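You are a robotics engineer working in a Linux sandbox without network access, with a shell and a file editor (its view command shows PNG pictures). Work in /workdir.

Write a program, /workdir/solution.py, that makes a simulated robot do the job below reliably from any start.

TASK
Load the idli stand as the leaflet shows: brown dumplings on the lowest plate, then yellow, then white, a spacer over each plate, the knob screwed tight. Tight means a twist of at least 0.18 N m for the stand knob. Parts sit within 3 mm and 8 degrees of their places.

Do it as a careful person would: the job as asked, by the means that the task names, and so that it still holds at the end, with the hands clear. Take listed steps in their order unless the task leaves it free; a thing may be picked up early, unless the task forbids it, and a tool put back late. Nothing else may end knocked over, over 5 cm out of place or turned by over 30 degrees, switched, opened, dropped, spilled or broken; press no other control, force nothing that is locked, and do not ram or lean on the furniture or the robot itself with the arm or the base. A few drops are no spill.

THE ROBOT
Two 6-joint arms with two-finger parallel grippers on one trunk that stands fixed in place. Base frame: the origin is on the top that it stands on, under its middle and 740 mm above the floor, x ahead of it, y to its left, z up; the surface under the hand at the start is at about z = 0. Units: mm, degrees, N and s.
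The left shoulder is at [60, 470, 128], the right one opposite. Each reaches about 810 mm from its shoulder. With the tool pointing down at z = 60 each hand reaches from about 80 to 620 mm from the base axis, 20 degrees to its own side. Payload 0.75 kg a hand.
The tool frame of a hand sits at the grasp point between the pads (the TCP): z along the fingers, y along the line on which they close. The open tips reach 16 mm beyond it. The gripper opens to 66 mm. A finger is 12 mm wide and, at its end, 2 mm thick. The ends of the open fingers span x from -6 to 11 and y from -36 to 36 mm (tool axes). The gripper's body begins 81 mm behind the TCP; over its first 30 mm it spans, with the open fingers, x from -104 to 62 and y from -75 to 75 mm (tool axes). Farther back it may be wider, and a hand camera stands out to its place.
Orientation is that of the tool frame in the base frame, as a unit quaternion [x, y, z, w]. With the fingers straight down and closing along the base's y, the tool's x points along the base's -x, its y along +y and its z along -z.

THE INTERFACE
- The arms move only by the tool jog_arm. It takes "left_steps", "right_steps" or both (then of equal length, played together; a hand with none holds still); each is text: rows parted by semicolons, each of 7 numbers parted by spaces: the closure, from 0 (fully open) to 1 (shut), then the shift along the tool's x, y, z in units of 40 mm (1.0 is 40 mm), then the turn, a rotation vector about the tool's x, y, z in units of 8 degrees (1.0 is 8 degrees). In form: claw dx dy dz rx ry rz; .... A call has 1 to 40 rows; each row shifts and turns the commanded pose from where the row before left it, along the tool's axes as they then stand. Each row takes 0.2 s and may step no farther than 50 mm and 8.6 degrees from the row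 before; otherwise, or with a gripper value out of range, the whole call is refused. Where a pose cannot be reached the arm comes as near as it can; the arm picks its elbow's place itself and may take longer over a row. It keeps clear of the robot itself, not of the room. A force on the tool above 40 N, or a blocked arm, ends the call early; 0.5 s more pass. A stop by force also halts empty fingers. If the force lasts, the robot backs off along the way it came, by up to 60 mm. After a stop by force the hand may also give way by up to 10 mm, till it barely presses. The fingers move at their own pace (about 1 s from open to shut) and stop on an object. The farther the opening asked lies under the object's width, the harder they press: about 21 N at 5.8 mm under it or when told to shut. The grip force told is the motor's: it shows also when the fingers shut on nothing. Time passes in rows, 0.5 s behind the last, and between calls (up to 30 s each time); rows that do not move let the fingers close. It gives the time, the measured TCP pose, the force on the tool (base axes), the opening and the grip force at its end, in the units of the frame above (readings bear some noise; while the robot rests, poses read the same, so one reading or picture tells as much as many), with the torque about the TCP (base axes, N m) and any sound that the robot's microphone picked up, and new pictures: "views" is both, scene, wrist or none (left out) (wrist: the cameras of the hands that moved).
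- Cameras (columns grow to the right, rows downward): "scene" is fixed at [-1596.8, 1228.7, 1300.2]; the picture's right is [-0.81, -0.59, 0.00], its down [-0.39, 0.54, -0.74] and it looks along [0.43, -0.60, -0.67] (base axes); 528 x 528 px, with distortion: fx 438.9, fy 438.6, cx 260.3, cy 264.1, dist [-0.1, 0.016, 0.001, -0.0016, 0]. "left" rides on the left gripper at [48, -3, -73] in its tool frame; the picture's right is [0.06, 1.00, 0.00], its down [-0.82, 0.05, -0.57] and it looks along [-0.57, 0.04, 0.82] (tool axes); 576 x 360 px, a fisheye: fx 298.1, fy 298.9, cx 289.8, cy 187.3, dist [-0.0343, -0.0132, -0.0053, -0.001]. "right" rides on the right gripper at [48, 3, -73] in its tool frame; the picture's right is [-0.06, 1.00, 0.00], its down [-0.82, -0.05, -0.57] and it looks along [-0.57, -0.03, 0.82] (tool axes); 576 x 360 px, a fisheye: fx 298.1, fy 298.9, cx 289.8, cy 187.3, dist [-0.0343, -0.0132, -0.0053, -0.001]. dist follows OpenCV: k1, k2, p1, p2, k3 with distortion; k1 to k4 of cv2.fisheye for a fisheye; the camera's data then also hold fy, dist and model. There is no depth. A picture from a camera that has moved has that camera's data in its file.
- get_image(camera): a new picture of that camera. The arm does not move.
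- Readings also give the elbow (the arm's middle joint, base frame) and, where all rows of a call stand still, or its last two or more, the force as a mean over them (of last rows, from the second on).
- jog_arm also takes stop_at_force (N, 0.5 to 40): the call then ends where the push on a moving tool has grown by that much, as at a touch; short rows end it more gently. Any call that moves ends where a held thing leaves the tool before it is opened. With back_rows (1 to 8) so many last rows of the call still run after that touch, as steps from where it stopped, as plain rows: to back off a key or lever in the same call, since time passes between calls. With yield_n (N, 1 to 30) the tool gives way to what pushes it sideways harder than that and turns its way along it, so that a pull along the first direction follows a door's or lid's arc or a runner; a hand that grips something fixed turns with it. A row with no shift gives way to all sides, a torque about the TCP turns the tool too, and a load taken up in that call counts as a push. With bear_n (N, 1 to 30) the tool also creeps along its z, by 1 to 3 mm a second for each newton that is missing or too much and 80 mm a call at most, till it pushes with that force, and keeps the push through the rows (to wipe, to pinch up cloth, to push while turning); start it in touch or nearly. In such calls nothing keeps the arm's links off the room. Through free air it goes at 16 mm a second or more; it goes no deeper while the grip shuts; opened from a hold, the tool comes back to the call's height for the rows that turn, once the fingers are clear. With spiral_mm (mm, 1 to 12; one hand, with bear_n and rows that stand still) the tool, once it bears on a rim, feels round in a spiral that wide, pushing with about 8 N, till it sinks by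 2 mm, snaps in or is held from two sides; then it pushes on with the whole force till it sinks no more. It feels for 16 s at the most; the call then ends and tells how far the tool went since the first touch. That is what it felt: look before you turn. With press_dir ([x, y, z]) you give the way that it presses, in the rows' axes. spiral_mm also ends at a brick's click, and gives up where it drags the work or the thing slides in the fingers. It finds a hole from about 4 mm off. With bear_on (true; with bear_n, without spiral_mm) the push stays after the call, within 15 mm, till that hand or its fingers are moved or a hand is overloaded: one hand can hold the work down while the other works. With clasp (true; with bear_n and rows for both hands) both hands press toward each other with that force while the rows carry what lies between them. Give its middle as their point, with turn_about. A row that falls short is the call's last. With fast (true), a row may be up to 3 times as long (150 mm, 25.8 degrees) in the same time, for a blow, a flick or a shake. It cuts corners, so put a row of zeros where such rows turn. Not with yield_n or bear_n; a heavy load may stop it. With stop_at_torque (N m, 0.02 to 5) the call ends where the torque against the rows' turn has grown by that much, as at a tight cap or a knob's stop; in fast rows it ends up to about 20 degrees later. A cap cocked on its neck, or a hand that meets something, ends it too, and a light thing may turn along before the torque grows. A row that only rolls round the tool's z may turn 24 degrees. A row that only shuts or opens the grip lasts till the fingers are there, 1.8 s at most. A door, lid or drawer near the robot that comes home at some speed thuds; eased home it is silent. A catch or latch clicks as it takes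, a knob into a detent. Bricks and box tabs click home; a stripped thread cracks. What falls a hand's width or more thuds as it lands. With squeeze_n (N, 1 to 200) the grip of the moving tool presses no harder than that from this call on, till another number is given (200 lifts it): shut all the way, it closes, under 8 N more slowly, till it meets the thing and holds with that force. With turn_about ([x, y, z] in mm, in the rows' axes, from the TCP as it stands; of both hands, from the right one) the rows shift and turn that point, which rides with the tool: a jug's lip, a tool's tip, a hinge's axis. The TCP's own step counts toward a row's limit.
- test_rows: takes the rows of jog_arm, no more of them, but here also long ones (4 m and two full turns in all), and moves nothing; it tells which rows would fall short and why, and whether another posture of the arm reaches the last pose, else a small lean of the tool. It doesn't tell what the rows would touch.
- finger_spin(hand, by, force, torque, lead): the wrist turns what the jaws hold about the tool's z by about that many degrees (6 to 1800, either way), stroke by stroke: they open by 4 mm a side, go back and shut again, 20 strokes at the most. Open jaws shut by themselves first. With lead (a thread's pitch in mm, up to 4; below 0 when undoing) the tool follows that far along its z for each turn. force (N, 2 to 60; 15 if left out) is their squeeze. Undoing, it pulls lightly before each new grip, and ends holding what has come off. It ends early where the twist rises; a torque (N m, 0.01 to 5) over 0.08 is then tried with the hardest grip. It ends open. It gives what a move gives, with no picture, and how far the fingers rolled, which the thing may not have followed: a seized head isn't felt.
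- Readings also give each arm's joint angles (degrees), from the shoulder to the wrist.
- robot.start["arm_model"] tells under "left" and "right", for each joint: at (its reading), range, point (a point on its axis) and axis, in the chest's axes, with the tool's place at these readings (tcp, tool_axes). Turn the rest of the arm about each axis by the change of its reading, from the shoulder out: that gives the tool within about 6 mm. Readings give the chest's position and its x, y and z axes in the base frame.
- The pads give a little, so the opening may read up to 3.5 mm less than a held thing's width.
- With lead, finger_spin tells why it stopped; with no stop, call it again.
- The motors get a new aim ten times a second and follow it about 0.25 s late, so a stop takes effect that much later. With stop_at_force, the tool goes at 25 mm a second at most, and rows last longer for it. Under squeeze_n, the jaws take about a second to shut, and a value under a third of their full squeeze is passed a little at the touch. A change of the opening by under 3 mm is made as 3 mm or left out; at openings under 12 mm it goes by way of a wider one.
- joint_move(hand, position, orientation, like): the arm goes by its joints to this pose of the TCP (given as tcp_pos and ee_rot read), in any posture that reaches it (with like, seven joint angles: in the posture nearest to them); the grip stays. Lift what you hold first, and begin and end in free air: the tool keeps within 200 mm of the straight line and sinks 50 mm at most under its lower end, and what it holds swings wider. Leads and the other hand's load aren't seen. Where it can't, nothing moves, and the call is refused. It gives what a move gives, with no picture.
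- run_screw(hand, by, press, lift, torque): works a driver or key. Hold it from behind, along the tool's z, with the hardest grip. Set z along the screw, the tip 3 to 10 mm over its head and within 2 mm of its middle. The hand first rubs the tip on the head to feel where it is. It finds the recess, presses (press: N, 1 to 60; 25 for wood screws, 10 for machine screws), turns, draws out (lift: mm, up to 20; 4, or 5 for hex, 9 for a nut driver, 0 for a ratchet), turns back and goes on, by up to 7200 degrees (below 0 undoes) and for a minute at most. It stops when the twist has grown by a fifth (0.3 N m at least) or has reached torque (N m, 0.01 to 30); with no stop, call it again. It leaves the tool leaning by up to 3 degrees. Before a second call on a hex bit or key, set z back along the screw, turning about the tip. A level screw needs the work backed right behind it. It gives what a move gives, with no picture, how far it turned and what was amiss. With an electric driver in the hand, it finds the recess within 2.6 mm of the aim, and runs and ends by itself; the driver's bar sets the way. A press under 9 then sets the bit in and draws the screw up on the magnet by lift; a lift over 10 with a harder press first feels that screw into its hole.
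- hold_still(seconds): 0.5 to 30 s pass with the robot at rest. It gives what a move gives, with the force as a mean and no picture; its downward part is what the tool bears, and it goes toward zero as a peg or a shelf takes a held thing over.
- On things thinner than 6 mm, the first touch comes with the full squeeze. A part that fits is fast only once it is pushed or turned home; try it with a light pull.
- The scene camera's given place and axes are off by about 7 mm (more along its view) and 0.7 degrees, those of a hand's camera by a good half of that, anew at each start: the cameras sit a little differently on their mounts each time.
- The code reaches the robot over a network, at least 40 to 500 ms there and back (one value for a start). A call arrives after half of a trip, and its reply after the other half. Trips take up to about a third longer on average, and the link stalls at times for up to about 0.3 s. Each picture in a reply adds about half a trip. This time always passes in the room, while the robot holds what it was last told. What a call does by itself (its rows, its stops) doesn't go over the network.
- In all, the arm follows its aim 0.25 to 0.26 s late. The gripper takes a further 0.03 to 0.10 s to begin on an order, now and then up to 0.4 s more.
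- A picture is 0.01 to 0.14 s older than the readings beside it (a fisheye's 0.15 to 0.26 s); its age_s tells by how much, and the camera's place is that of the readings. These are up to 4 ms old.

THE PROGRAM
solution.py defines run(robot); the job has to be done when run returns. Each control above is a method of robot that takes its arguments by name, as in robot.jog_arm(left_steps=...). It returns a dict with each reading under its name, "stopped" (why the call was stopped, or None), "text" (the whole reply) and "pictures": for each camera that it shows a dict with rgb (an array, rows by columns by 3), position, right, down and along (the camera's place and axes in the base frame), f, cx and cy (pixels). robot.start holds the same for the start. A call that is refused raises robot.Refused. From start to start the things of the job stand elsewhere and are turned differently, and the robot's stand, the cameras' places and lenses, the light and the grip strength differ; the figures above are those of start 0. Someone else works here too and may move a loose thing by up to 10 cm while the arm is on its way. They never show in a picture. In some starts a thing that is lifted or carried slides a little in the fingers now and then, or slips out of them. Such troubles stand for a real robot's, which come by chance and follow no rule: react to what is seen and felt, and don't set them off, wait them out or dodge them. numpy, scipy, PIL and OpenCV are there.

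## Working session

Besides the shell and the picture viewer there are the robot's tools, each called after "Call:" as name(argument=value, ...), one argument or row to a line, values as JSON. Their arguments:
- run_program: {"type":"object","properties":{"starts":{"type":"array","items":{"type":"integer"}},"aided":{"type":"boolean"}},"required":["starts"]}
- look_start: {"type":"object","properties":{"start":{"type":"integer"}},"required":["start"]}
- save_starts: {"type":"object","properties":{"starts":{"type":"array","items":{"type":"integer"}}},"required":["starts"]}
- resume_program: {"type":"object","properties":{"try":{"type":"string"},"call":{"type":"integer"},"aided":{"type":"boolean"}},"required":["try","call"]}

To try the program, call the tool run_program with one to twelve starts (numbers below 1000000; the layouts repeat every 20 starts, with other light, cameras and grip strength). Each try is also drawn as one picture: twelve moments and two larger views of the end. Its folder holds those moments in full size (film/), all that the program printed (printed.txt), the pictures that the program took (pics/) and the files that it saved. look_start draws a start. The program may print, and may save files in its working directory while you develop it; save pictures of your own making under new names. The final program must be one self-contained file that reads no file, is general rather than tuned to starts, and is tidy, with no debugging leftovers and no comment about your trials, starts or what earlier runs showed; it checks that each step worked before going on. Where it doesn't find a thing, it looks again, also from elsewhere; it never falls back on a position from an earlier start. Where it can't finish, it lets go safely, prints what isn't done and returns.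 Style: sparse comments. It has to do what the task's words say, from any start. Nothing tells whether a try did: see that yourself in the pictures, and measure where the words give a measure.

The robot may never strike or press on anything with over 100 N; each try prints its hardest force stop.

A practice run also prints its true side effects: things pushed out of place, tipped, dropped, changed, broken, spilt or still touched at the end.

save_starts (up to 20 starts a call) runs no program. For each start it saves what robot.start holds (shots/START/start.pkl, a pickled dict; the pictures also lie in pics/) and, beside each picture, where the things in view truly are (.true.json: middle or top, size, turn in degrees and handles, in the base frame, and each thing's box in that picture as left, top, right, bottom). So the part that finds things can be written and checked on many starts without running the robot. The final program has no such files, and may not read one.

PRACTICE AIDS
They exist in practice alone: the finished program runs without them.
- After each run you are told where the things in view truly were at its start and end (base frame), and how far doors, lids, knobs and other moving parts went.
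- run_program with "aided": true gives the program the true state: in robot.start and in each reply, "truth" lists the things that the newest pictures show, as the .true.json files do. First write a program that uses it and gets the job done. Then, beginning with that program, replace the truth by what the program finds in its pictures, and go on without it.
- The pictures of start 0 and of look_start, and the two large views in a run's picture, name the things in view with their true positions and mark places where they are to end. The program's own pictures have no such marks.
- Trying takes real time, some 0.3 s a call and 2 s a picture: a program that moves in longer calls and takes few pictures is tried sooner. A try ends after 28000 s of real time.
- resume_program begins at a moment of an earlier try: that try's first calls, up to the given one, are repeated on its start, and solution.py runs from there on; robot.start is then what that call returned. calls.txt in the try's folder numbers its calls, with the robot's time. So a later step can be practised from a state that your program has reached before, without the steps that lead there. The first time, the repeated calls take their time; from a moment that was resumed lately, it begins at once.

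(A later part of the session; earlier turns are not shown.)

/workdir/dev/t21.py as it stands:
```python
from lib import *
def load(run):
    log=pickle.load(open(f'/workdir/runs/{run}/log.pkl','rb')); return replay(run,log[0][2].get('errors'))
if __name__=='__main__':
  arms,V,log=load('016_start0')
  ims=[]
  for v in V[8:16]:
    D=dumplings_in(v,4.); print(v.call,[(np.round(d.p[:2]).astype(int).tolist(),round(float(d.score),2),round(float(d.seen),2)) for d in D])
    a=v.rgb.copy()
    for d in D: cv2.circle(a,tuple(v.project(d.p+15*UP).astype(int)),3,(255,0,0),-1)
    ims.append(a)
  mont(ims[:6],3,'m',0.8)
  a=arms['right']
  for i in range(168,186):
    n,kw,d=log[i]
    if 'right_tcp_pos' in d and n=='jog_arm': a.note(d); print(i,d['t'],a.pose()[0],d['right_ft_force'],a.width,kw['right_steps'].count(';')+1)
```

```bash
cd /workdir; wc -l src/*.py; cat dev/mk.sh; cat src/d_find.py
```

```text
  105 src/a_head.py
  133 src/b_arm.py
  127 src/c_view.py
  351 src/d_find.py
  104 src/e_cal.py
  107 src/f_plan.py
  101 src/g_hold.py
  336 src/h_scene.py
  187 src/i_hand.py
  414 src/j_job.py
 1965 total
#!/bin/bash
cd /workdir; cat src/*.py dev/rec.py dev/$1.py > solution.py; python3 -m py_compile solution.py && echo built $1


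# ---------------------------------------------------------------- finding things

def circle(radius, z=0.0, count=48, start=0.0):
    a = np.radians(start) + np.arange(count) * 2 * np.pi / count
    return np.c_[radius * np.cos(a), radius * np.sin(a), np.full(count, float(z))]


def lathe(*profile):
    return np.vstack([circle(radius, z) for z, radius in profile])


# Each thing's frame has its origin in the middle of its foot. Outlines are lists of convex point sets.
TRAY_FLOOR = 4.0
SHEET, HUB_TOP = 12.0, 28.0
WELLS = circle(41, 2, 3, 60)
HOLES = np.vstack([np.array([(48, 0, SHEET), (66, 0, SHEET), (58, 10, SHEET), (58, -10, SHEET)]) @ turn(2, a).T
                   for a in np.radians([0, 120, 240])])
ROD_TOP = 184.0
REACH = 40
MIDDLE = {"plate": 23.0, "dumpling": 14.0, "spacer": 11.0, "knob": 15.0, "stand": 0.0}
OUTLINE = {
    "plate": [lathe((SHEET, 9), (HUB_TOP, 9)), circle(9, HUB_TOP), circle(4.4, HUB_TOP), circle(76, SHEET, 96),
              *(circle(30, SHEET) + well * [1, 1, 0] for well in WELLS), *(circle(2, 0, 12) + hole for hole in HOLES)],
    "dumpling": [lathe((0, 11), (3, 15), (8, 17.6), (13, 18.3), (19, 17), (25, 13), (31, 6.5), (36.5, 1.5))],
    "spacer": [lathe((0, 9.5), (22, 9.5)), circle(9.5, 22), circle(5.5, 22)],
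    "knob": [np.vstack([circle(16, 8, 8), circle(16, 22, 8)]), circle(15.5, 22.5, 8)],
    "stand": [lathe((0, 60), (3, 60)), lathe((30, 4), (170, 4))],
}
UNDERSIDE = {"spacer": [circle(9.5), circle(5.5)], "knob": [lathe((0, 9), (8, 9)), circle(4.5)]}
PLEATS = lathe((6, 17), (10, 18.2), (14, 18.3), (18, 17.3), (22, 15.3), (26, 12), (30, 7.6), (33, 4.6))
# The small things: the radius of a ball like each, how plain its ring has to be, and the tilts at which it lies if it falls.
Small = namedtuple("Small", "radius ring tilts")
SMALL = {"dumpling": Small(17.8, 0.58, [128]), "spacer": Small(11.5, 0.42, [90]), "knob": Small(14.5, 0.5, [90, 180])}


class Thing:
    def __init__(self, kind, p, R=None, score=0.0):
        self.kind, self.p, self.score = kind, np.array(p, float), score
        self.R = np.eye(3) if R is None else R
        self.shade, self.seen = np.zeros(3), 1.0
        self.doubtful, self.troubles, self.well = False, 0, None

    @property
    def yaw(self):
        return bearing(self.R[:, 0])

    @property
    def tilt(self):
        return np.degrees(np.arccos(np.clip(self.R[2, 2], -1, 1)))

    @property
    def lying(self):
        return self.tilt > 35

    @property
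    def lean(self):
        """The bearing toward which a fallen thing has tipped."""
        return bearing(self.R @ level(67.5)) - 90

    @property
    def middle(self):
        return self.at(MIDDLE[self.kind] * UP)

    @property
    def floor(self):
        """The height of its lowest point."""
        if self.kind not in SMALL:
            return self.p[2]
        return self.at(np.vstack(OUTLINE[self.kind] + UNDERSIDE.get(self.kind, [])))[:, 2].min()

    def at(self, points):
        return self.p + np.asarray(points, float) @ self.R.T


def unit(v):
    return v / (norm(v, axis=-1, keepdims=True) + 1e-12)


def outline(view, thing, parts, most=90):
    """Points on the outlines of a thing's parts as the view sees them, and the normals there in the picture."""
    points, ahead = [], []
    for part in parts:
        cloud = thing.at(part)
        along = unit(unit(cloud - view.p).mean(0))
        side = unit(np.cross(along, view.R[:, 1]))
        flat = (cloud - view.p) @ np.c_[side, np.cross(along, side)] / np.maximum((cloud - view.p) @ along, 1)[:, None]
        hull = cv2.convexHull(np.float32(1000 * flat), returnPoints=False)[:, 0]
        ring = cloud[np.r_[hull, hull[0]]]
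        length = np.r_[0, np.cumsum(norm(np.diff(view.project(ring), axis=0), axis=1) + 1e-6)]
        at = np.linspace(0, length[-1], int(np.clip(length[-1] / 2, 16, most)), endpoint=False)
        for out, shift in ((points, 0), (ahead, 0.3)):
            out.append(np.stack([np.interp(at + shift, length, ring[:, k]) for k in range(3)], 1))
    points = np.vstack(points)
    tangents = unit(view.project(np.vstack(ahead)) - view.project(points))
    return points, tangents[:, ::-1] * [1, -1]


def shifted(thing, step, pivot):
    """The thing moved by a shift and a turn (degrees) about a point."""
    spin = rotvec(np.radians(step[3:]))
    moved = Thing(thing.kind, pivot + spin @ (thing.p - pivot) + step[:3], spin @ thing.R, thing.score)
    moved.shade = thing.shade
    return moved


def edge_strips(view, thing, parts, spread, pivot, scale):
    """For points on a thing's outline: how far each way of being off moves them, and the edge strength across them."""
    if parts is None:
        parts = OUTLINE[thing.kind]
        if (view.p - thing.middle) @ thing.R[:, 2] < 0:
            parts = parts[:1] + UNDERSIDE.get(thing.kind, [])
    points, normals = outline(view, thing, parts)
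    pixels = view.project(points)
    slopes = np.stack([((view.project(points + 0.01 * (s[:3] + np.cross(np.radians(s[3:]), points - pivot))) - pixels)
                        * normals).sum(1) * 100 for s in spread])
    reach = int(np.clip(2.5 * scale * norm(slopes, axis=0).max() + 3, 4, REACH))
    tensor, seen = view.pick(pixels[:, None] + normals[:, None] * np.arange(-reach, reach + 0.1, 0.5)[:, None], view.fine_edges)
    seen |= thing.kind == "finger"
    across = tensor[..., 0] * (normals[:, :1]**2 - normals[:, 1:]**2) + tensor[..., 1] * 2 * normals[:, :1] * normals[:, 1:]
    strength = np.sqrt(np.maximum(across, 0)) * seen
    strength /= ndimage.maximum_filter1d(strength, 13, axis=1) * 0.8 + 0.03
    return slopes.T, *(np.pad(a, ((0, 0), (2 * (REACH - reach),) * 2), "edge") for a in (np.where(seen, strength, 0.3), seen))


def fit_outline(views, thing, spread, parts=None, pivot=None):
    """Lay a thing's outline on the edges in one view or several. The rows of spread are the ways in which it may be off."""
    spread = np.diag(spread)[np.array(spread) > 0] if np.ndim(spread) == 1 else np.array(spread, float)
    pivot = thing.p if pivot is None else pivot
    dice = np.random.default_rng(0)
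    best, fitted = np.zeros(len(spread)), thing
    for scale in (1.0, 0.3):
        strips = [edge_strips(view, fitted, parts, spread, pivot, scale) for view in np.atleast_1d(views)]
        slopes, strength, seen = (np.vstack(a) for a in zip(*strips))
        rows = np.arange(len(slopes))
        start, cloud = best.copy(), best + dice.normal(size=(1500, len(spread))) * scale
        for _ in range(6):
            at = np.clip(((cloud - start) @ slopes.T + REACH) * 2, 0, 4 * REACH - 0.001)
            low = at.astype(int)
            values = strength[rows, low] * (low + 1 - at) + strength[rows, low + 1] * (at - low)
            order = np.argsort(0.004 * (cloud**2).sum(1) - values.mean(1))[:25]
            best, elite = cloud[order[0]], cloud[order]
            cloud = np.vstack([best, best + dice.normal(size=(300, 25)) @ (elite - best) / 6])
        fitted = shifted(thing, best @ spread, pivot)
    visible = seen[rows, low[order[0]]]
    fitted.seen = visible.mean()
    fitted.score = values[order[0]][visible].mean() if visible.sum() > 5 else 0.0
    return fitted


def round_things(view, z, radius, ball, least):
    """Places at height z where the picture shows a ring of this radius, the best first."""
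    step, span = min(max(radius / 8, 1.5), 3.0), max(1.3 * (view.p[2] - z), 10)
    x, y = (view.p[k] + np.arange(-span, span, step) for k in (0, 1))
    grid = np.stack(np.broadcast_arrays(x[:, None], y, z), -1)
    rays = unit(grid - view.p)
    use = view.sample(grid)[1] & (rays[..., 2] < -0.55) & (np.abs(grid[..., 0] - 340) < 240) & (np.abs(grid[..., 1]) < 560)
    if not use.any():
        return []
    normal = rays[use] if ball else UP[None]
    one = unit(np.cross(normal, [0, 1, 0]))
    a = circle(radius, count=20)
    pixels = view.project(grid[use][:, None] + a[:, :1] * one[:, None] + a[:, 1:2] * np.cross(normal, one)[:, None])
    t = unit(np.roll(pixels, -1, 1) - np.roll(pixels, 1, 1))
    ways, seen = view.pick(pixels, view.edge_ways)
    agree = ways[..., 0] * (t[..., 1]**2 - t[..., 0]**2) - ways[..., 1] * 2 * t[..., 0] * t[..., 1]
    score = np.zeros(use.shape)
    score[use] = (agree * seen).sum(1) / np.maximum(seen.sum(1), 15)
    peaks = (score == ndimage.maximum_filter(score, int(1.5 * radius / step))) & (score > least)
    return [(grid[peaks][k], score[peaks][k]) for k in np.argsort(-score[peaks])[:20]]


def tint(view, points):
    """Median brightness, red and blue at these points."""
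    values, seen = view.sample(points)
    return np.median(values[seen], 0) if seen.any() else np.full(3, np.nan)


def coloured_like(kind, shade):
    bright, red, blue = shade
    if kind == "dumpling":
        return red > -0.13 and bright > 3.7
    if kind == "spacer":
        return red > -0.1 and blue < -0.35
    return abs(red) < 0.25 and abs(blue) < 0.3 and (kind != "knob" or bright < 4.7)


def plates_in(view, foot):
    """Plates with their foot at this height, known by their holes: (plate, hole numbers, pixels)."""
    pixels = view.spots[0][np.argsort(-view.spots[1])[:160]]
    pixels = pixels[view.rays(pixels)[:, 2] < -0.4]
    pattern = HOLES[:, 0] + 1j * HOLES[:, 1]
    found = []
    while len(pixels) >= 6:
        flat = view.on_level(pixels, foot + SHEET)[:, :2] @ [1, 1j]
        tree = cKDTree(np.c_[flat.real, flat.imag])
        gaps = flat - flat[:, None]
        scales, middles = [], []
        for k in range(4):
            factor = gaps / (pattern[k + 4] - pattern[k])
            i, j = np.nonzero(np.abs(np.abs(factor) - 1) < 0.1)
            scales.append(factor[i, j])
            middles.append(flat[i] - factor[i, j] * pattern[k])
        guesses = np.concatenate(middles)[:, None] + np.concatenate(scales)[:, None] * pattern
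        if not len(guesses):
            break
        misses = tree.query(np.stack([guesses.real, guesses.imag], -1), distance_upper_bound=6)[0]
        guess = guesses[np.exp(-(misses / 2.5)**2).sum(1).argmax()]
        guess = np.c_[guess.real, guess.imag]
        basis = np.c_[HOLES[:, :2], np.ones(12)]
        for limit in (5.0, 2.5, 1.6):
            miss, index = tree.query(guess)
            hit = miss < limit
            if hit.sum() < 6:
                return found
            mapping = np.linalg.lstsq(basis[hit], tree.data[index[hit]], rcond=None)[0]
            guess = basis @ mapping
        yaw = np.arctan2(mapping[0, 1] - mapping[1, 0], mapping[0, 0] + mapping[1, 1])
        plate = Thing("plate", [*mapping[2], foot], turn(2, yaw), hit.sum())
        inside = np.abs(flat - mapping[2] @ [1, 1j]) < 74
        bore = norm(view.on_level(view.spots[0], foot + HUB_TOP)[:, :2] - plate.p[:2], axis=1).min() < 4
        if hit.sum() + 2 * bore >= 8 and inside.sum() < 50 and abs(tint(view, plate.at(circle(40, SHEET)))[1]) < 0.25:
            found.append((plate, np.nonzero(hit)[0], pixels[index[hit]]))
        pixels = pixels[~inside]
    return found


def fit_holes(view, plate):
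    """The plate turned and laid on the holes that show round its middle, at the height that their spread tells; or None."""
    flat = view.on_level(view.spots[0], plate.p[2] + SHEET)[:, :2] @ [1, 1j]
    middle, pattern = plate.p[:2] @ [1, 1j], HOLES[:, :2] @ [1, 1j]
    flat = np.r_[flat[np.abs(flat - middle) < 76], middle]
    spins = np.exp(1j * np.radians(plate.yaw + np.arange(-60, 60)))
    gaps = np.abs((middle + spins[:, None] * pattern)[..., None] - flat).min(2)
    spin = spins[np.exp(-(gaps / 2.5)**2).sum(1).argmax()]
    for limit in (4.0, 2.0, 1.3):
        gaps = np.abs((middle + spin * pattern)[:, None] - flat)
        hit = gaps.min(1) < limit
        if hit.sum() < 5:
            return None
        middle, spin = np.linalg.lstsq(np.c_[np.ones(12), pattern][hit], flat[gaps.argmin(1)[hit]], rcond=None)[0]
    p = view.p + ([middle.real, middle.imag, plate.p[2] + SHEET] - view.p) / abs(spin)
    return Thing("plate", p - SHEET * UP, turn(2, np.angle(spin)), hit.sum())


def patch(view, middle, radius):
    """Points on a disc that faces the camera."""
    one = unit(np.cross(middle - view.p, [0, 1, 0]))
    other = np.cross(unit(middle - view.p), one)
    a = np.vstack([circle(radius * k / 3, count=6 * k) for k in (1, 2, 3)])
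    return middle + a[:, :1] * one + a[:, 1:2] * other


def dumplings_in(view, foot):
    found = []
    for middle, _ in round_things(view, foot + 16, 17.8, True, 0.3):
        inner, seen = view.sample(patch(view, middle, 13))
        if seen.mean() < 0.8 or any(norm(middle[:2] - other.p[:2]) < 33 for other in found):
            continue
        shade = np.median(inner[seen], 0)
        if not coloured_like("dumpling", shade) or np.percentile(inner[seen, 1], 10) < shade[1] - 0.2:
            continue
        thing = fit_outline(view, Thing("dumpling", [*middle[:2], foot]), [1.5, 1.5, 0, 0, 0, 0])
        thing.shade = shade
        if thing.score > 0.68:
            found.append(thing)
    return found


def spacers_in(view, foot):
    found = []
    for middle in view.on_level(view.spots[0][view.spots[1] > 0.12], foot + 21):
        ring, seen = view.sample(middle + circle(7.5, 1, 16))
        if (middle - view.p)[2] / norm(middle - view.p) < -0.5 and (seen & (ring[:, 1] > 0.02) & (ring[:, 2] < -0.4)).sum() > 11:
            thing = fit_outline(view, Thing("spacer", [*middle[:2], foot]), [1, 1, 0, 0, 0, 0])
            if thing.score > 0.7 and all(norm(thing.p - other.p) > 15 for other in found):
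                found.append(thing)
    return found


def knobs_in(view, foot):
    found = []
    for middle, _ in round_things(view, foot + 15, 16.5, True, 0.2):
        inner, seen = view.sample(middle + np.vstack([circle(5, 8, 6), circle(11, 8, 12)]))
        around = tint(view, patch(view, middle, 26)[18:])
        shade = np.median(inner, 0)
        if seen.mean() > 0.8 and np.ptp(inner[seen, 0]) < 0.6 and shade[0] < around[0] - 0.1 and abs(shade[1]) < 0.25 and abs(shade[2]) < 0.3:
            found.append(fit_outline(view, Thing("knob", [*middle[:2], foot]), [1.5, 1.5, 0, 0, 0, 12]))
    return [thing for thing in sorted(found, key=lambda thing: -thing.score)[:1] if thing.score > 0.63]


def stands_in(view):
    found = []
    for middle, _ in round_things(view, 2.0, 60.0, False, 0.3)[:4]:
        if abs(tint(view, middle + circle(45))[1]) < 0.25:
            found.append(fit_outline(view, Thing("stand", [*middle[:2], 0]), [2, 2, 0, 0, 0, 0], OUTLINE["stand"][:1]))
    return [thing for thing in sorted(found, key=lambda thing: -thing.score)[:1] if thing.score > 0.63 and thing.seen > 0.6]


def suspects(view, kind, floor):
    """What may be things of this kind on this level, upright or fallen."""
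    if kind == "plate":
        return [found[0] for found in plates_in(view, floor)]
    if kind == "stand":
        return stands_in(view)
    radius, ring, _ = SMALL[kind]
    return [Thing(kind, middle - MIDDLE[kind] * UP) for middle, _ in round_things(view, floor + radius, radius, True, ring)
            if coloured_like(kind, tint(view, patch(view, middle, 0.7 * radius)))]


def pleats(view, dumpling):
    """How well the fine lines in a picture run along the pleats of a dumpling in this pose."""
    points = dumpling.at(PLEATS)
    here, on = points[:-48], points[48:]
    along = unit(view.project(on) - view.project(here))
    ways, seen = view.pick(view.project(here), view.line_ways)
    agree = ways[:, 0] * (along[:, 1]**2 - along[:, 0]**2) - ways[:, 1] * 2 * along[:, 0] * along[:, 1]
    face = (unit(here - dumpling.middle) * unit(view.p - here)).sum(1)
    return (agree * seen * np.maximum(face - 0.45, 0)) @ norm(PLEATS[:-48, :2], axis=1) / 300


def small_pose(views, thing):
    """How a small thing stands or lies, by its outline in several views and a dumpling's pleats."""
    kind, (radius, _, tilts) = thing.kind, SMALL[thing.kind]
    ball = lathe(*[(MIDDLE[kind] + radius * np.sin(a), radius * np.cos(a)) for a in np.linspace(-1.5, 1.5, 13)])
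    middle = fit_outline(views, thing, [3, 3, 4, 0, 0, 0], [ball]).middle
    fits = [fit_outline(views, Thing(kind, thing.middle - (MIDDLE[kind] + sink) * UP), [3, 3, 2, 0, 0, 0]) for sink in (3, 8)]
    for tilt, lean in [(0, 0), (0, 22.5)] + [(tilt, lean) for tilt in tilts for lean in range(0, 360, 24)]:
        R = turn(2, np.radians(lean)) @ turn(1, np.radians(tilt)) @ turn(2, np.radians(22.5))
        fits.append(fit_outline(views, Thing(kind, middle - MIDDLE[kind] * R[:, 2], R), [1.5, 1.5, 1.5, 0, 0, 7], pivot=middle))
    for fit in fits if kind == "dumpling" else ():
        fit.score += 0.7 * np.mean([pleats(view, fit) for view in views])
    found = max(fits, key=lambda fit: fit.score)
    found.shade = np.nanmedian([tint(view, patch(view, found.middle, 0.7 * radius)) for view in views], 0)
    dbg('small', found.score)
    return found if found.score > (0.62 if kind == "dumpling" else 0.55) and coloured_like(kind, found.shade) else None


def plate_pose(views, plate):
    """How a plate lies, by its holes in several views."""
    seen = [(view, *found) for view in views for found in plates_in(view, plate.p[2]) if norm(found[0].p - plate.p) < 35]
    if not seen:
        return None
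    plate = max(seen, key=lambda found: len(found[2]))[1]
    seen = [(view, HOLES[(numbers + 4 * round((found.yaw - plate.yaw) / 120)) % 12], pixels) for view, found, numbers, pixels in seen]

    def misses(step):
        return np.vstack([view.project(shifted(plate, step, plate.p).at(holes)) - pixels for view, holes, pixels in seen]).ravel()

    return shifted(plate, least_squares(misses, np.zeros(6), loss="soft_l1", f_scale=0.7).x, plate.p)
```

```bash
cd /workdir; cat src/h_scene.py; cat dev/t55.py; cat dev/t53.py
```

```text
# ---------------------------------------------------------------- the bench

ROBOT = [(0, 0, 58, 100), (0, 0, 28, 900), *((x, y, 75, 190) for x, y, _ in SHOULDER.values())]
PARK = {"left": np.array([250.0, 330, 250, -35, 0]), "right": np.array([270.0, -330, 250, 35, 0])}
SEEN_BY = {"left": ("finger", "plate", "stand"), "right": ("finger", "plate", "stand", "dumpling", "spacer", "knob")}
NEEDED = {"stand": 1, "plate": 3, "brown": 3, "yellow": 3, "white": 3, "spacer": 3, "knob": 1}
SHADES = {"brown": np.array([4.62, 0.25, -0.22]), "yellow": np.array([4.93, 0.21, -0.84]), "white": np.array([5.32, 0.03, -0.11])}
HEADINGS = np.arange(-220.0, 221.0, 5.0)


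def best(values):
    return np.unravel_index(values.argmax(), values.shape)


class Bench:
    """What is known of the things on the bench, and the ways to look at them and to move among them."""

    def __init__(self, robot):
        self.robot = robot
        self.left, self.right = Arm(robot, "left"), Arm(robot, "right")
        self.loose, self.stack, self.views, self.places, self.dismissed = [], [], [], [], []
        self.hints, self.leaflet, self.cast, self.bias = {}, 465.0, np.zeros(3), None
        self.dice = np.random.default_rng(2)

    def all(self, kind):
        return [thing for thing in self.loose if thing.kind == kind]

    def name(self, thing):
        """A dumpling's colour, or the kind of another thing."""
        if thing.kind != "dumpling":
            return thing.kind
        return min(SHADES, key=lambda name: norm((SHADES[name] + self.cast - thing.shade) * [0.25, 1, 0.6]))

    def surplus(self, name):
        return sum(self.name(thing) == name for thing in self.loose + self.stack) - NEEDED[name]

    @property
    def top(self):
        """The highest plate on the stand, or the bare stand."""
        return [thing for thing in self.stack if thing.kind in ("stand", "plate")][-1]

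    @property
    def filling(self):
        """The dumplings in the highest plate's wells."""
        return [thing for thing in self.stack[self.stack.index(self.top):] if thing.kind == "dumpling"]

    def axis(self, z):
        return np.r_[self.stack[0].p[:2], z]

    def off_axis(self, p):
        return norm(p - self.axis(p[2])) if self.stack else np.inf

    def other(self, arm):
        return self.left if arm is self.right else self.right

    def arm_for(self, kind):
        return self.left if kind == "plate" else self.right

    def forget(self, thing):
        self.hints[thing.kind] = thing.p.copy()
        for things in (self.loose, self.stack):
            if thing in things:
                things.remove(thing)

    def doubt(self, thing, reason):
        """Mark a thing for a close look and break off the step."""
        self.forget(thing)
        self.loose.append(thing)
        thing.doubtful, thing.troubles = True, thing.troubles + 1
        raise Trouble("the %s %s" % (thing.kind, reason))

    # Moving

    def room(self, arm, without=()):
        posts = [post for thing in self.loose + self.stack if thing not in without for post in posts_of(thing)]
        if not self.stack and not self.all("stand") and not self.right.hold:
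            posts.append((340, -30, 190, ROD_TOP))
        return Room(posts + ROBOT, self.leaflet, self.other(arm))

    def travel(self, arm, goal, opening=None):
        """Go to a stance by a free way; the fingers close before it, or open after it."""
        if opening is not None and arm.width > opening + 2:
            arm.grip(opening)
        room, hand = self.room(arm), hand_points(arm.width, arm.hold.load if arm.hold else None)
        route = room.route(arm, arm.stance(), np.array(goal, float), hand)
        if route is None:
            raise Trouble("there is no free way for the %s hand" % arm.side)
        dbg('route', arm.side, len(route), np.array(goal))
        for start, end in zip(route, route[1:]):
            gap = room.clearance(arm, arm.line(start, end), hand).min()
            arm.go(end, np.clip(7 * gap, 80, 150 if arm.hold else 200))
        if opening is not None and arm.width < opening - 2:
            arm.grip(opening)

    def viewpoint(self, arm, target, heading, pitch, distance):
        """The free stance nearest to the wish from which the target shows in the open part of the picture."""
        changes = [0, -15, 15, -35, 35], [0, 6, -6, 12, 20, 30, 40], [0, 25, 50, 90, 140, -30, -70], [0, 7, 14, -7]
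        grid = np.stack(np.meshgrid(*changes), -1).reshape(-1, 4)
        grid = grid[np.argsort(np.abs(grid) @ [1 / 15, 1 / 6, 1 / 25, 1 / 8])]
        heading += bearing(target - SHOULDER[arm.side])
        headings, pitches, distances, slants = (grid + [heading, pitch, distance, 21]).T
        offsets = distances[:, None] * turn(1, np.radians(-slants))[..., 2] + [48, 0, -73]
        stances = np.c_[target - np.einsum("nij,nj->ni", facing(headings, pitches), offsets), headings, pitches]
        room, hand = self.room(arm), hand_points(FULL_OPEN)
        for stance in stances[(joint_room(arm.joints(stances)) > 1.5) & (stances[:, 2] > target[2] + 75)]:
            if room.clearance(arm, arm.joints(stance), hand)[0] > 22:
                return stance
        raise Trouble("there is no place for the %s hand to look from" % arm.side)

    def look_at(self, arm, target, heading, pitch, distance):
        """A view of the target, or None. The heading counts from the line between the shoulder and the target."""
        try:
            self.travel(arm, self.viewpoint(arm, np.array(target, float), heading, pitch, distance), FULL_OPEN)
        except Trouble:
            dbg('no view', arm.side, np.array(target), heading, pitch, distance)
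            return None
        return arm.look()

    def merits(self, arm, thing, without, rise, pitches=None):
        """How well each pitch and heading suits a grip on a thing that is also to be raised."""
        grip = GRIP[thing.kind]
        pitches = np.array(grip.pitches if pitches is None else pitches)
        grasps = grasp_at(thing, HEADINGS, pitches[:, None]).reshape(-1, 5)
        raised = grasps + rise * RAISE
        if rise > 60:
            grasps[:, 2] = np.maximum(grasps[:, 2], ROD_TOP - 100)
        q = arm.joints(np.array([grasps, ahead(grasps, -grip.approach), raised]))
        fit = (joint_room(q) > 0).all(0) & (np.abs(np.diff(q, axis=0)) < 1.3).all((0, 2)) & (np.abs(grasps[:, 3] - np.degrees(q[0, :, 0])) < 175)
        room = self.room(arm, without)
        room.posts = room.posts[(norm(room.posts[:, :2] - thing.p[:2], axis=1) < 360) & (room.posts[:, 3] > thing.floor + (15 if thing.kind in SMALL else 11))]
        merit = np.full(len(grasps), -np.inf)
        if fit.any():
            gap = np.min([room.clearance(arm, angles[fit], hand_points(grip.wide - 6), floor=-10) for angles in q], 0)
            swing, _, bend, twist, wrist, roll = np.abs(np.moveaxis(np.degrees(q[:, fit]), -1, 0))
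            strain = np.maximum([swing - 64, np.abs(bend - 82) - 54, 30 - wrist], 0).sum(0) / 5 + twist / 40 + roll / 90
            merit[fit] = np.where(gap > 6, np.minimum(gap, 16) - strain.max(0), -np.inf)
        return merit.reshape(-1, len(HEADINGS)) - 0.2 * np.arange(len(pitches))[:, None]

    def choose(self, arm, thing, target, rise):
        """Headings for taking a thing and for setting it at the target, and the pitch for both."""
        take, put = (self.merits(arm, at, [thing] + self.stack[:int(self.off_axis(at.p) < 5)], height)
                     for at, height in ((thing, 45), (target, rise)))
        total = take[:, :, None] + put[:, None, :]
        twist = HEADINGS - HEADINGS[:, None]
        if thing.kind in ("plate", "stand"):
            total[:, np.abs(wrap(twist + thing.yaw - target.yaw, 120 if thing.kind == "plate" else 720)) > 2.6] = -np.inf
        k, i, j = best(total - np.abs(twist) / 120)
        dbg('choose', arm.side, thing.kind, take[k, i], put[k, j], HEADINGS[i], HEADINGS[j], GRIP[thing.kind].pitches[k])
        if not np.isfinite(total[k, i, j]):
            raise Trouble("the %s hand has no good grip on the %s" % (arm.side, thing.kind))
        return HEADINGS[i], HEADINGS[j], GRIP[thing.kind].pitches[k]

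    # Finding the loose things

    def survey(self):
        """Look over the bench from many places, which also tells the arms' errors."""
        calibration = Calibration([self.left, self.right])

        def study(arm, target, heading, pitch, distance):
            view = self.look_at(arm, target, heading, pitch, distance)
            if view:
                self.views.append(view)
                calibration.study(view, 27, SEEN_BY[arm.side])
                calibration.solve()
                self.loose = calibration.believed(1)

        for arm in (self.left, self.right):
            arm.follow(np.linspace(arm.q, arm.joints(PARK[arm.side]), 30)[1:], 200)
            arm.learn(np.abs(arm.way) > 0.9, 0.6)
        study(self.left, (270, 310, 16), 27, -20, 320)
        study(self.left, (340, 180, 16), -4, -15, 320)
        study(self.left, (330, -20, 0), 0, 5, 320)
        plates = sorted((t.p for t in self.all("plate")), key=lambda p: p[1]) or [(320, 250, 4)]
        for k, heading, pitch in ((0, -15, 30), (0, -60, -20), (1, 25, 20), (2, 75, 0), (2, -40, -25)):
            study(self.left, plates[k % len(plates)], heading, pitch, 185)
        self.travel(self.left, PARK["left"])
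        study(self.right, (290, -290, 20), -38, -20, 320)
        study(self.right, (400, -270, 20), -30, -15, 300)
        middle = np.median([t.p for t in self.all("dumpling")] or [(310, -275, 4)], 0)
        for shift, heading, pitch in (((110, -30, 0), -92, -5), ((20, 50, 0), -24, 0), ((100, 0, 0), 34, 15), ((90, -20, 0), 70, -20)):
            study(self.right, middle + shift, heading, pitch, 200)
        study(self.right, (280, 140, 0), 10, 20, 300)
        study(self.right, (330, -20, 0), 6, 5, 310)
        calibration.marks, calibration.sightings = [], []
        for view in self.views:
            view.update()
            calibration.study(view, 8, SEEN_BY[view.arm.side])
        calibration.solve()
        self.loose = calibration.believed(2)
        self.stack = self.all("stand")
        self.loose = [t for t in self.loose if t.kind != "stand"]
        self.loose = [t for t in self.loose if t.kind != "dumpling" or all(norm(t.p - k.p) > 20 for k in self.all("knob"))]
        self.leaflet = np.median([t.p[0] for t in self.all("spacer")] or [420]) + 45
        self.cast = np.median([t.shade - SHADES[self.name(t)] for t in self.all("dumpling")] or [self.cast], 0)
        self.places = [Thing(t.kind, t.p) for t in self.loose]
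        self.prune(self.views)

    def prune(self, views):
        """Where too many things of a sort are known, forget those whose places now show empty."""
        for thing in list(self.loose):
            if self.surplus(self.name(thing)) > 0:
                fits = [fit_outline(view, thing, [1.5, 1.5, 0, 0, 0, 0]) for view in views
                        if view.arm is self.arm_for(thing.kind) and norm(view.p - thing.p) < 330]
                scores = [fit.score for fit in fits if fit.seen > 0.8]
                dbg('prune', thing.kind, thing.p, np.array(scores))
                if scores and scores[-1] < 0.4:
                    self.forget(thing)

    def strangers(self, view, kind):
        """What may be things of this kind that are not known yet, on the top plate or on the bench."""
        found = []
        plates = [thing for thing in self.stack if thing.kind == "plate"]
        if plates and kind in SMALL:
            found = [t for t in suspects(view, kind, self.top.p[2] + 5) if 15 < self.off_axis(t.p) < 76]
        for thing in suspects(view, kind, TRAY_FLOOR):
            ray = (thing.middle - view.p) / (thing.middle - view.p)[2]
            hidden = any(self.off_axis(view.p + ray * (plate.p[2] + SHEET - view.p[2])) < 76 for plate in plates)
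            if not hidden and (thing.p[0] < self.leaflet or abs(thing.p[1]) > 330):
                found.append(thing)
        known = [t.middle for t in self.loose + self.stack + self.dismissed if (t.kind in SMALL) == (kind in SMALL)]
        return [t for t in found if all(norm(np.cross(p - view.p, unit(t.middle - view.p))) > 20 for p in known)]

    def look_round(self, thing):
        arm, start = self.arm_for(thing.kind), self.dice.uniform(-15, 15)
        views = [self.look_at(arm, thing.middle, start + heading, pitch, 190) for heading, pitch in ((0, -8), (-55, 12), (55, 12))]
        return [view for view in views if view]

    def examine(self, thing):
        """Look at a doubtful thing from several sides; note how it stands or lies, or forget it."""
        views = self.look_round(thing)
        found = len(views) > 1 and (plate_pose if thing.kind == "plate" else small_pose)(views, thing)
        dbg('examine', thing.kind, thing.p, len(views), *([found.p, found.floor, found.tilt, found.lean, found.score, found.shade, tr(found)] if found else []))
        others = [other for other in self.loose + self.stack if other is not thing]
        if not found or found.floor < -8 or any(norm(found.middle - other.middle) < 12 for other in others):
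            self.forget(thing)
            self.dismissed.append(thing)
            return False
        thing.p, thing.R, thing.shade, thing.doubtful = found.p, found.R, found.shade, False
        self.prune(views)
        return True

    def search(self, kind):
        """Look for a missing thing, first where it was last known and then farther round."""
        arm, self.dismissed = self.arm_for(kind), []
        usual = {"plate": (300, 250, 0), "stand": (340, -30, 0)}.get(kind, (330, -240, 0))
        hint = self.hints.get(kind, np.array(usual)) * [1, 1, 0]
        for k, spot in enumerate(hint + np.vstack([np.zeros((2, 3)), circle(110, 0, 6), circle(220, 0, 9)])):
            spot = np.r_[np.clip(spot[0], 140, self.leaflet), spot[1], self.top.p[2] if self.off_axis(spot) < 76 else 10]
            view = self.look_at(arm, spot, (-35, 40)[k % 2] + self.dice.uniform(-15, 15), -8, 270)
            for thing in self.strangers(view, kind)[:4] if view else []:
                if kind == "stand":
                    self.stack = [thing]
                    return
                self.loose.append(thing)
                thing.doubtful = True
                if self.examine(thing):
                    return
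        raise Trouble("a %s is not to be found" % kind)

    def bare(self, points):
        """Whether most pictures show at these points the colour that the table has round the stand."""
        ring = np.vstack([values[seen, 1:] for values, seen in (view.sample(self.axis(0) + circle(72)) for view in self.views)])
        samples = [view.sample(points) for view in self.views]
        votes = sum(seen * np.where(norm(values[..., 1:] - np.median(ring, 0), axis=-1) < 0.3, 1, -1) for values, seen in samples)
        return (votes > 0) | (norm(points - self.axis(0), axis=-1) < 66)

    # Keeping track of the stand

    def sight(self, view):
        """The top plate or the bare stand as a view shows it, or None."""
        top = self.top
        z, radius, part = (2, 60, OUTLINE["stand"][0]) if top.kind == "stand" else (SHEET, 76, circle(76, SHEET, 96))
        found = fit_outline(view, top, [2, 2, 0, 0, 0, 0], [part])
        if found.score < 0.7:
            for middle, _ in round_things(view, top.p[2] + z, radius, False, 0.25)[:4]:
                if norm((middle - top.p)[:2]) < 125 and abs(tint(view, middle + circle(0.75 * radius))[1]) < 0.25:
                    other = fit_outline(view, Thing(top.kind, middle - z * UP, top.R), [2, 2, 0, 0, 0, 0], [part])
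                    found = other if other.score > found.score + 0.1 else found
        holes = top.kind == "plate" and fit_holes(view, found)
        if not holes and (found.score < 0.55 or found.seen < 0.3):
            dbg('no sight', view.arm.side, found.score, found.seen)
            return None
        if top.kind == "plate":
            start = Thing("plate", [*(holes or found).p[:2], top.p[2]], turn(2, np.radians((holes or found).yaw)))
            found = fit_outline(view, start, [1, 1, 0, 1.2, 1.2, 1])
        dbg('sight', view.arm.side, top.kind, found.p - top.p, found.score, found.seen, found.yaw, holes and int(holes.score), holes and holes.p[2] - top.p[2], tr(found))
        return found

    def shift_stack(self, shift):
        for thing in self.stack:
            thing.p[:2] += shift[:2]

    def note_top(self, view):
        """Take the stand's place from a view, if that shows it."""
        found, top = self.sight(view), self.top
        if found:
            self.shift_stack(found.at(14 * UP) - self.axis(0))
            top.p, top.R = found.p, found.R
            for dumpling in self.filling:
                dumpling.p, dumpling.R = top.at(WELLS[dumpling.well]), top.R
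        return bool(found)

    def locate(self, arm):
        """Look at the stand from close by and note where it is; gives the view."""
        for heading, pitch, distance in ((0, 0, 240), (-35, 0, 320), (35, -10, 340)):
            view = self.look_at(arm, self.top.p, heading, pitch, distance)
            if view and self.note_top(view):
                return view
        if len(self.stack) == 1:
            self.forget(self.stack[0])
        raise Trouble("the stand is not to be seen")

    def stand_by(self, arm):
        """Put an idle hand out of the way, where it has the stand in view."""
        stance = self.viewpoint(arm, self.top.p, 0, 22, 480)
        if norm(stance - arm.stance()) > 25:
            self.travel(arm, stance, FULL_OPEN)

    def prepare(self, arm):
        """Locate the stand for the working hand, and note how differently the idle hand sees it; gives the close view."""
        self.stand_by(self.other(arm))
        view = self.locate(arm)
        seen = self.sight(self.other(arm).look())
        self.bias = seen.p - self.top.p if seen and norm(seen.p - self.top.p) < 15 else None
        return view

    def watch(self, arm):
        """Follow the stand with the idle hand's camera; gives how far it has moved."""
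        found = self.bias is not None and self.sight(arm.look())
        shift = found.p - self.bias - self.top.p if found else np.zeros(3)
        if norm(shift) < 3:
            return 0.0
        self.shift_stack(shift)
        return norm(shift)
from t53 import *
import lib
L=[]
lib.dbg=lambda *a: L.append(a)
kinds=sys.argv[1].split(',')
for run,call,th,views,T in exams():
    if th.kind not in kinds or (len(sys.argv)>2 and not any(a in run for a in sys.argv[2:])): continue
    f=(plate_pose if th.kind=='plate' else small_pose)(views,th)
    mid={'plate':14,'dumpling':18.7,'spacer':11,'knob':11.5}[th.kind]
    if f and T:
        t=min(T,key=lambda t:norm(t['centre']-f.at([0,0,mid]))); e=t['centre']-f.at([0,0,mid])
        good=norm(e)<3 and abs(t['tilt']-f.tilt)<5
    else: good=False
    s=L[-1][1] if th.kind!='plate' else 0
    if th.kind=='plate' or not good or s<.75: print(run[-12:],call,th.kind[:2],'T' if T else '-','%.2f'%s,(np.round(e,1),t['tilt']) if f and T else '',(round(f.tilt),round(f.lean)) if f else None,[len(x[1]) for v in views for x in plates_in(v,th.p[2])] if th.kind=='plate' else '')
from t21 import *
import re
def pack(v):
    d={k:x for k,x in vars(v).items() if k in ('q','width','given_focal','middle','dist','mount_p','mount_R','tool_p','tool_R','p','R','centre','focal','rgb','call')}
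    d['arm']=dict(side=v.arm.side,errors=v.arm.errors); return d
def unpack(vd):
    v=View.__new__(View); vars(v).update(vd); a=Arm.__new__(Arm); vars(a).update(vd['arm']); v.arm=a
    r,g,b=cv2.split(np.log(np.asarray(v.rgb,np.float32)[...,:3]+16)); v.image=cv2.merge([(r+g+b)/3,r-g,b-g]); return v
F='/workdir/tmp/exams.pkl'
def exams():
    for run,call,kind,p,vs,T in pickle.load(open(F,'rb')): yield run,call,Thing(kind,p),[unpack(v) for v in vs],T
if __name__=='__main__':
    D=pickle.load(open(F,'rb')) if os.path.exists(F) else []
    for run in sys.argv[1:]:
        if any(d[0]==run for d in D): continue
        L=[l for l in open(f'/workdir/runs/{run}/dbg.txt') if ' examine ' in l]
        if not L: continue
        arms,V,log=load(run); G=pickle.loads(next(iter(pickle.load(open(f'/workdir/runs/{run}/snaps.pkl','rb')).values())))['G']
        for l in L:
            w=l.replace('[',' ').replace(']',' ').split(); call,kind,p,n=int(w[0]),w[3],np.array(w[4:7],float),int(w[7])
            vs=[v for v in V if v.call<=call][-n:] if n else []
            T=[]
            for t in {t['name']+str(t['centre']):t for v in vs for t in v.truth or []}.values():
                c=G[0]*complex(*t['centre'][:2])+G[1]; c=np.array([c.real,c.imag,t['centre'][2]])
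                if kind in t['name'] and norm((c-p)[:2])<25 and abs(c[2]-p[2]-15)<28: T.append(dict(t,centre=c))
            if n>1: D.append((run,call,kind,p,[pack(v) for v in vs],T))
    pickle.dump(D,open(F,'wb')); print(len(D))
```

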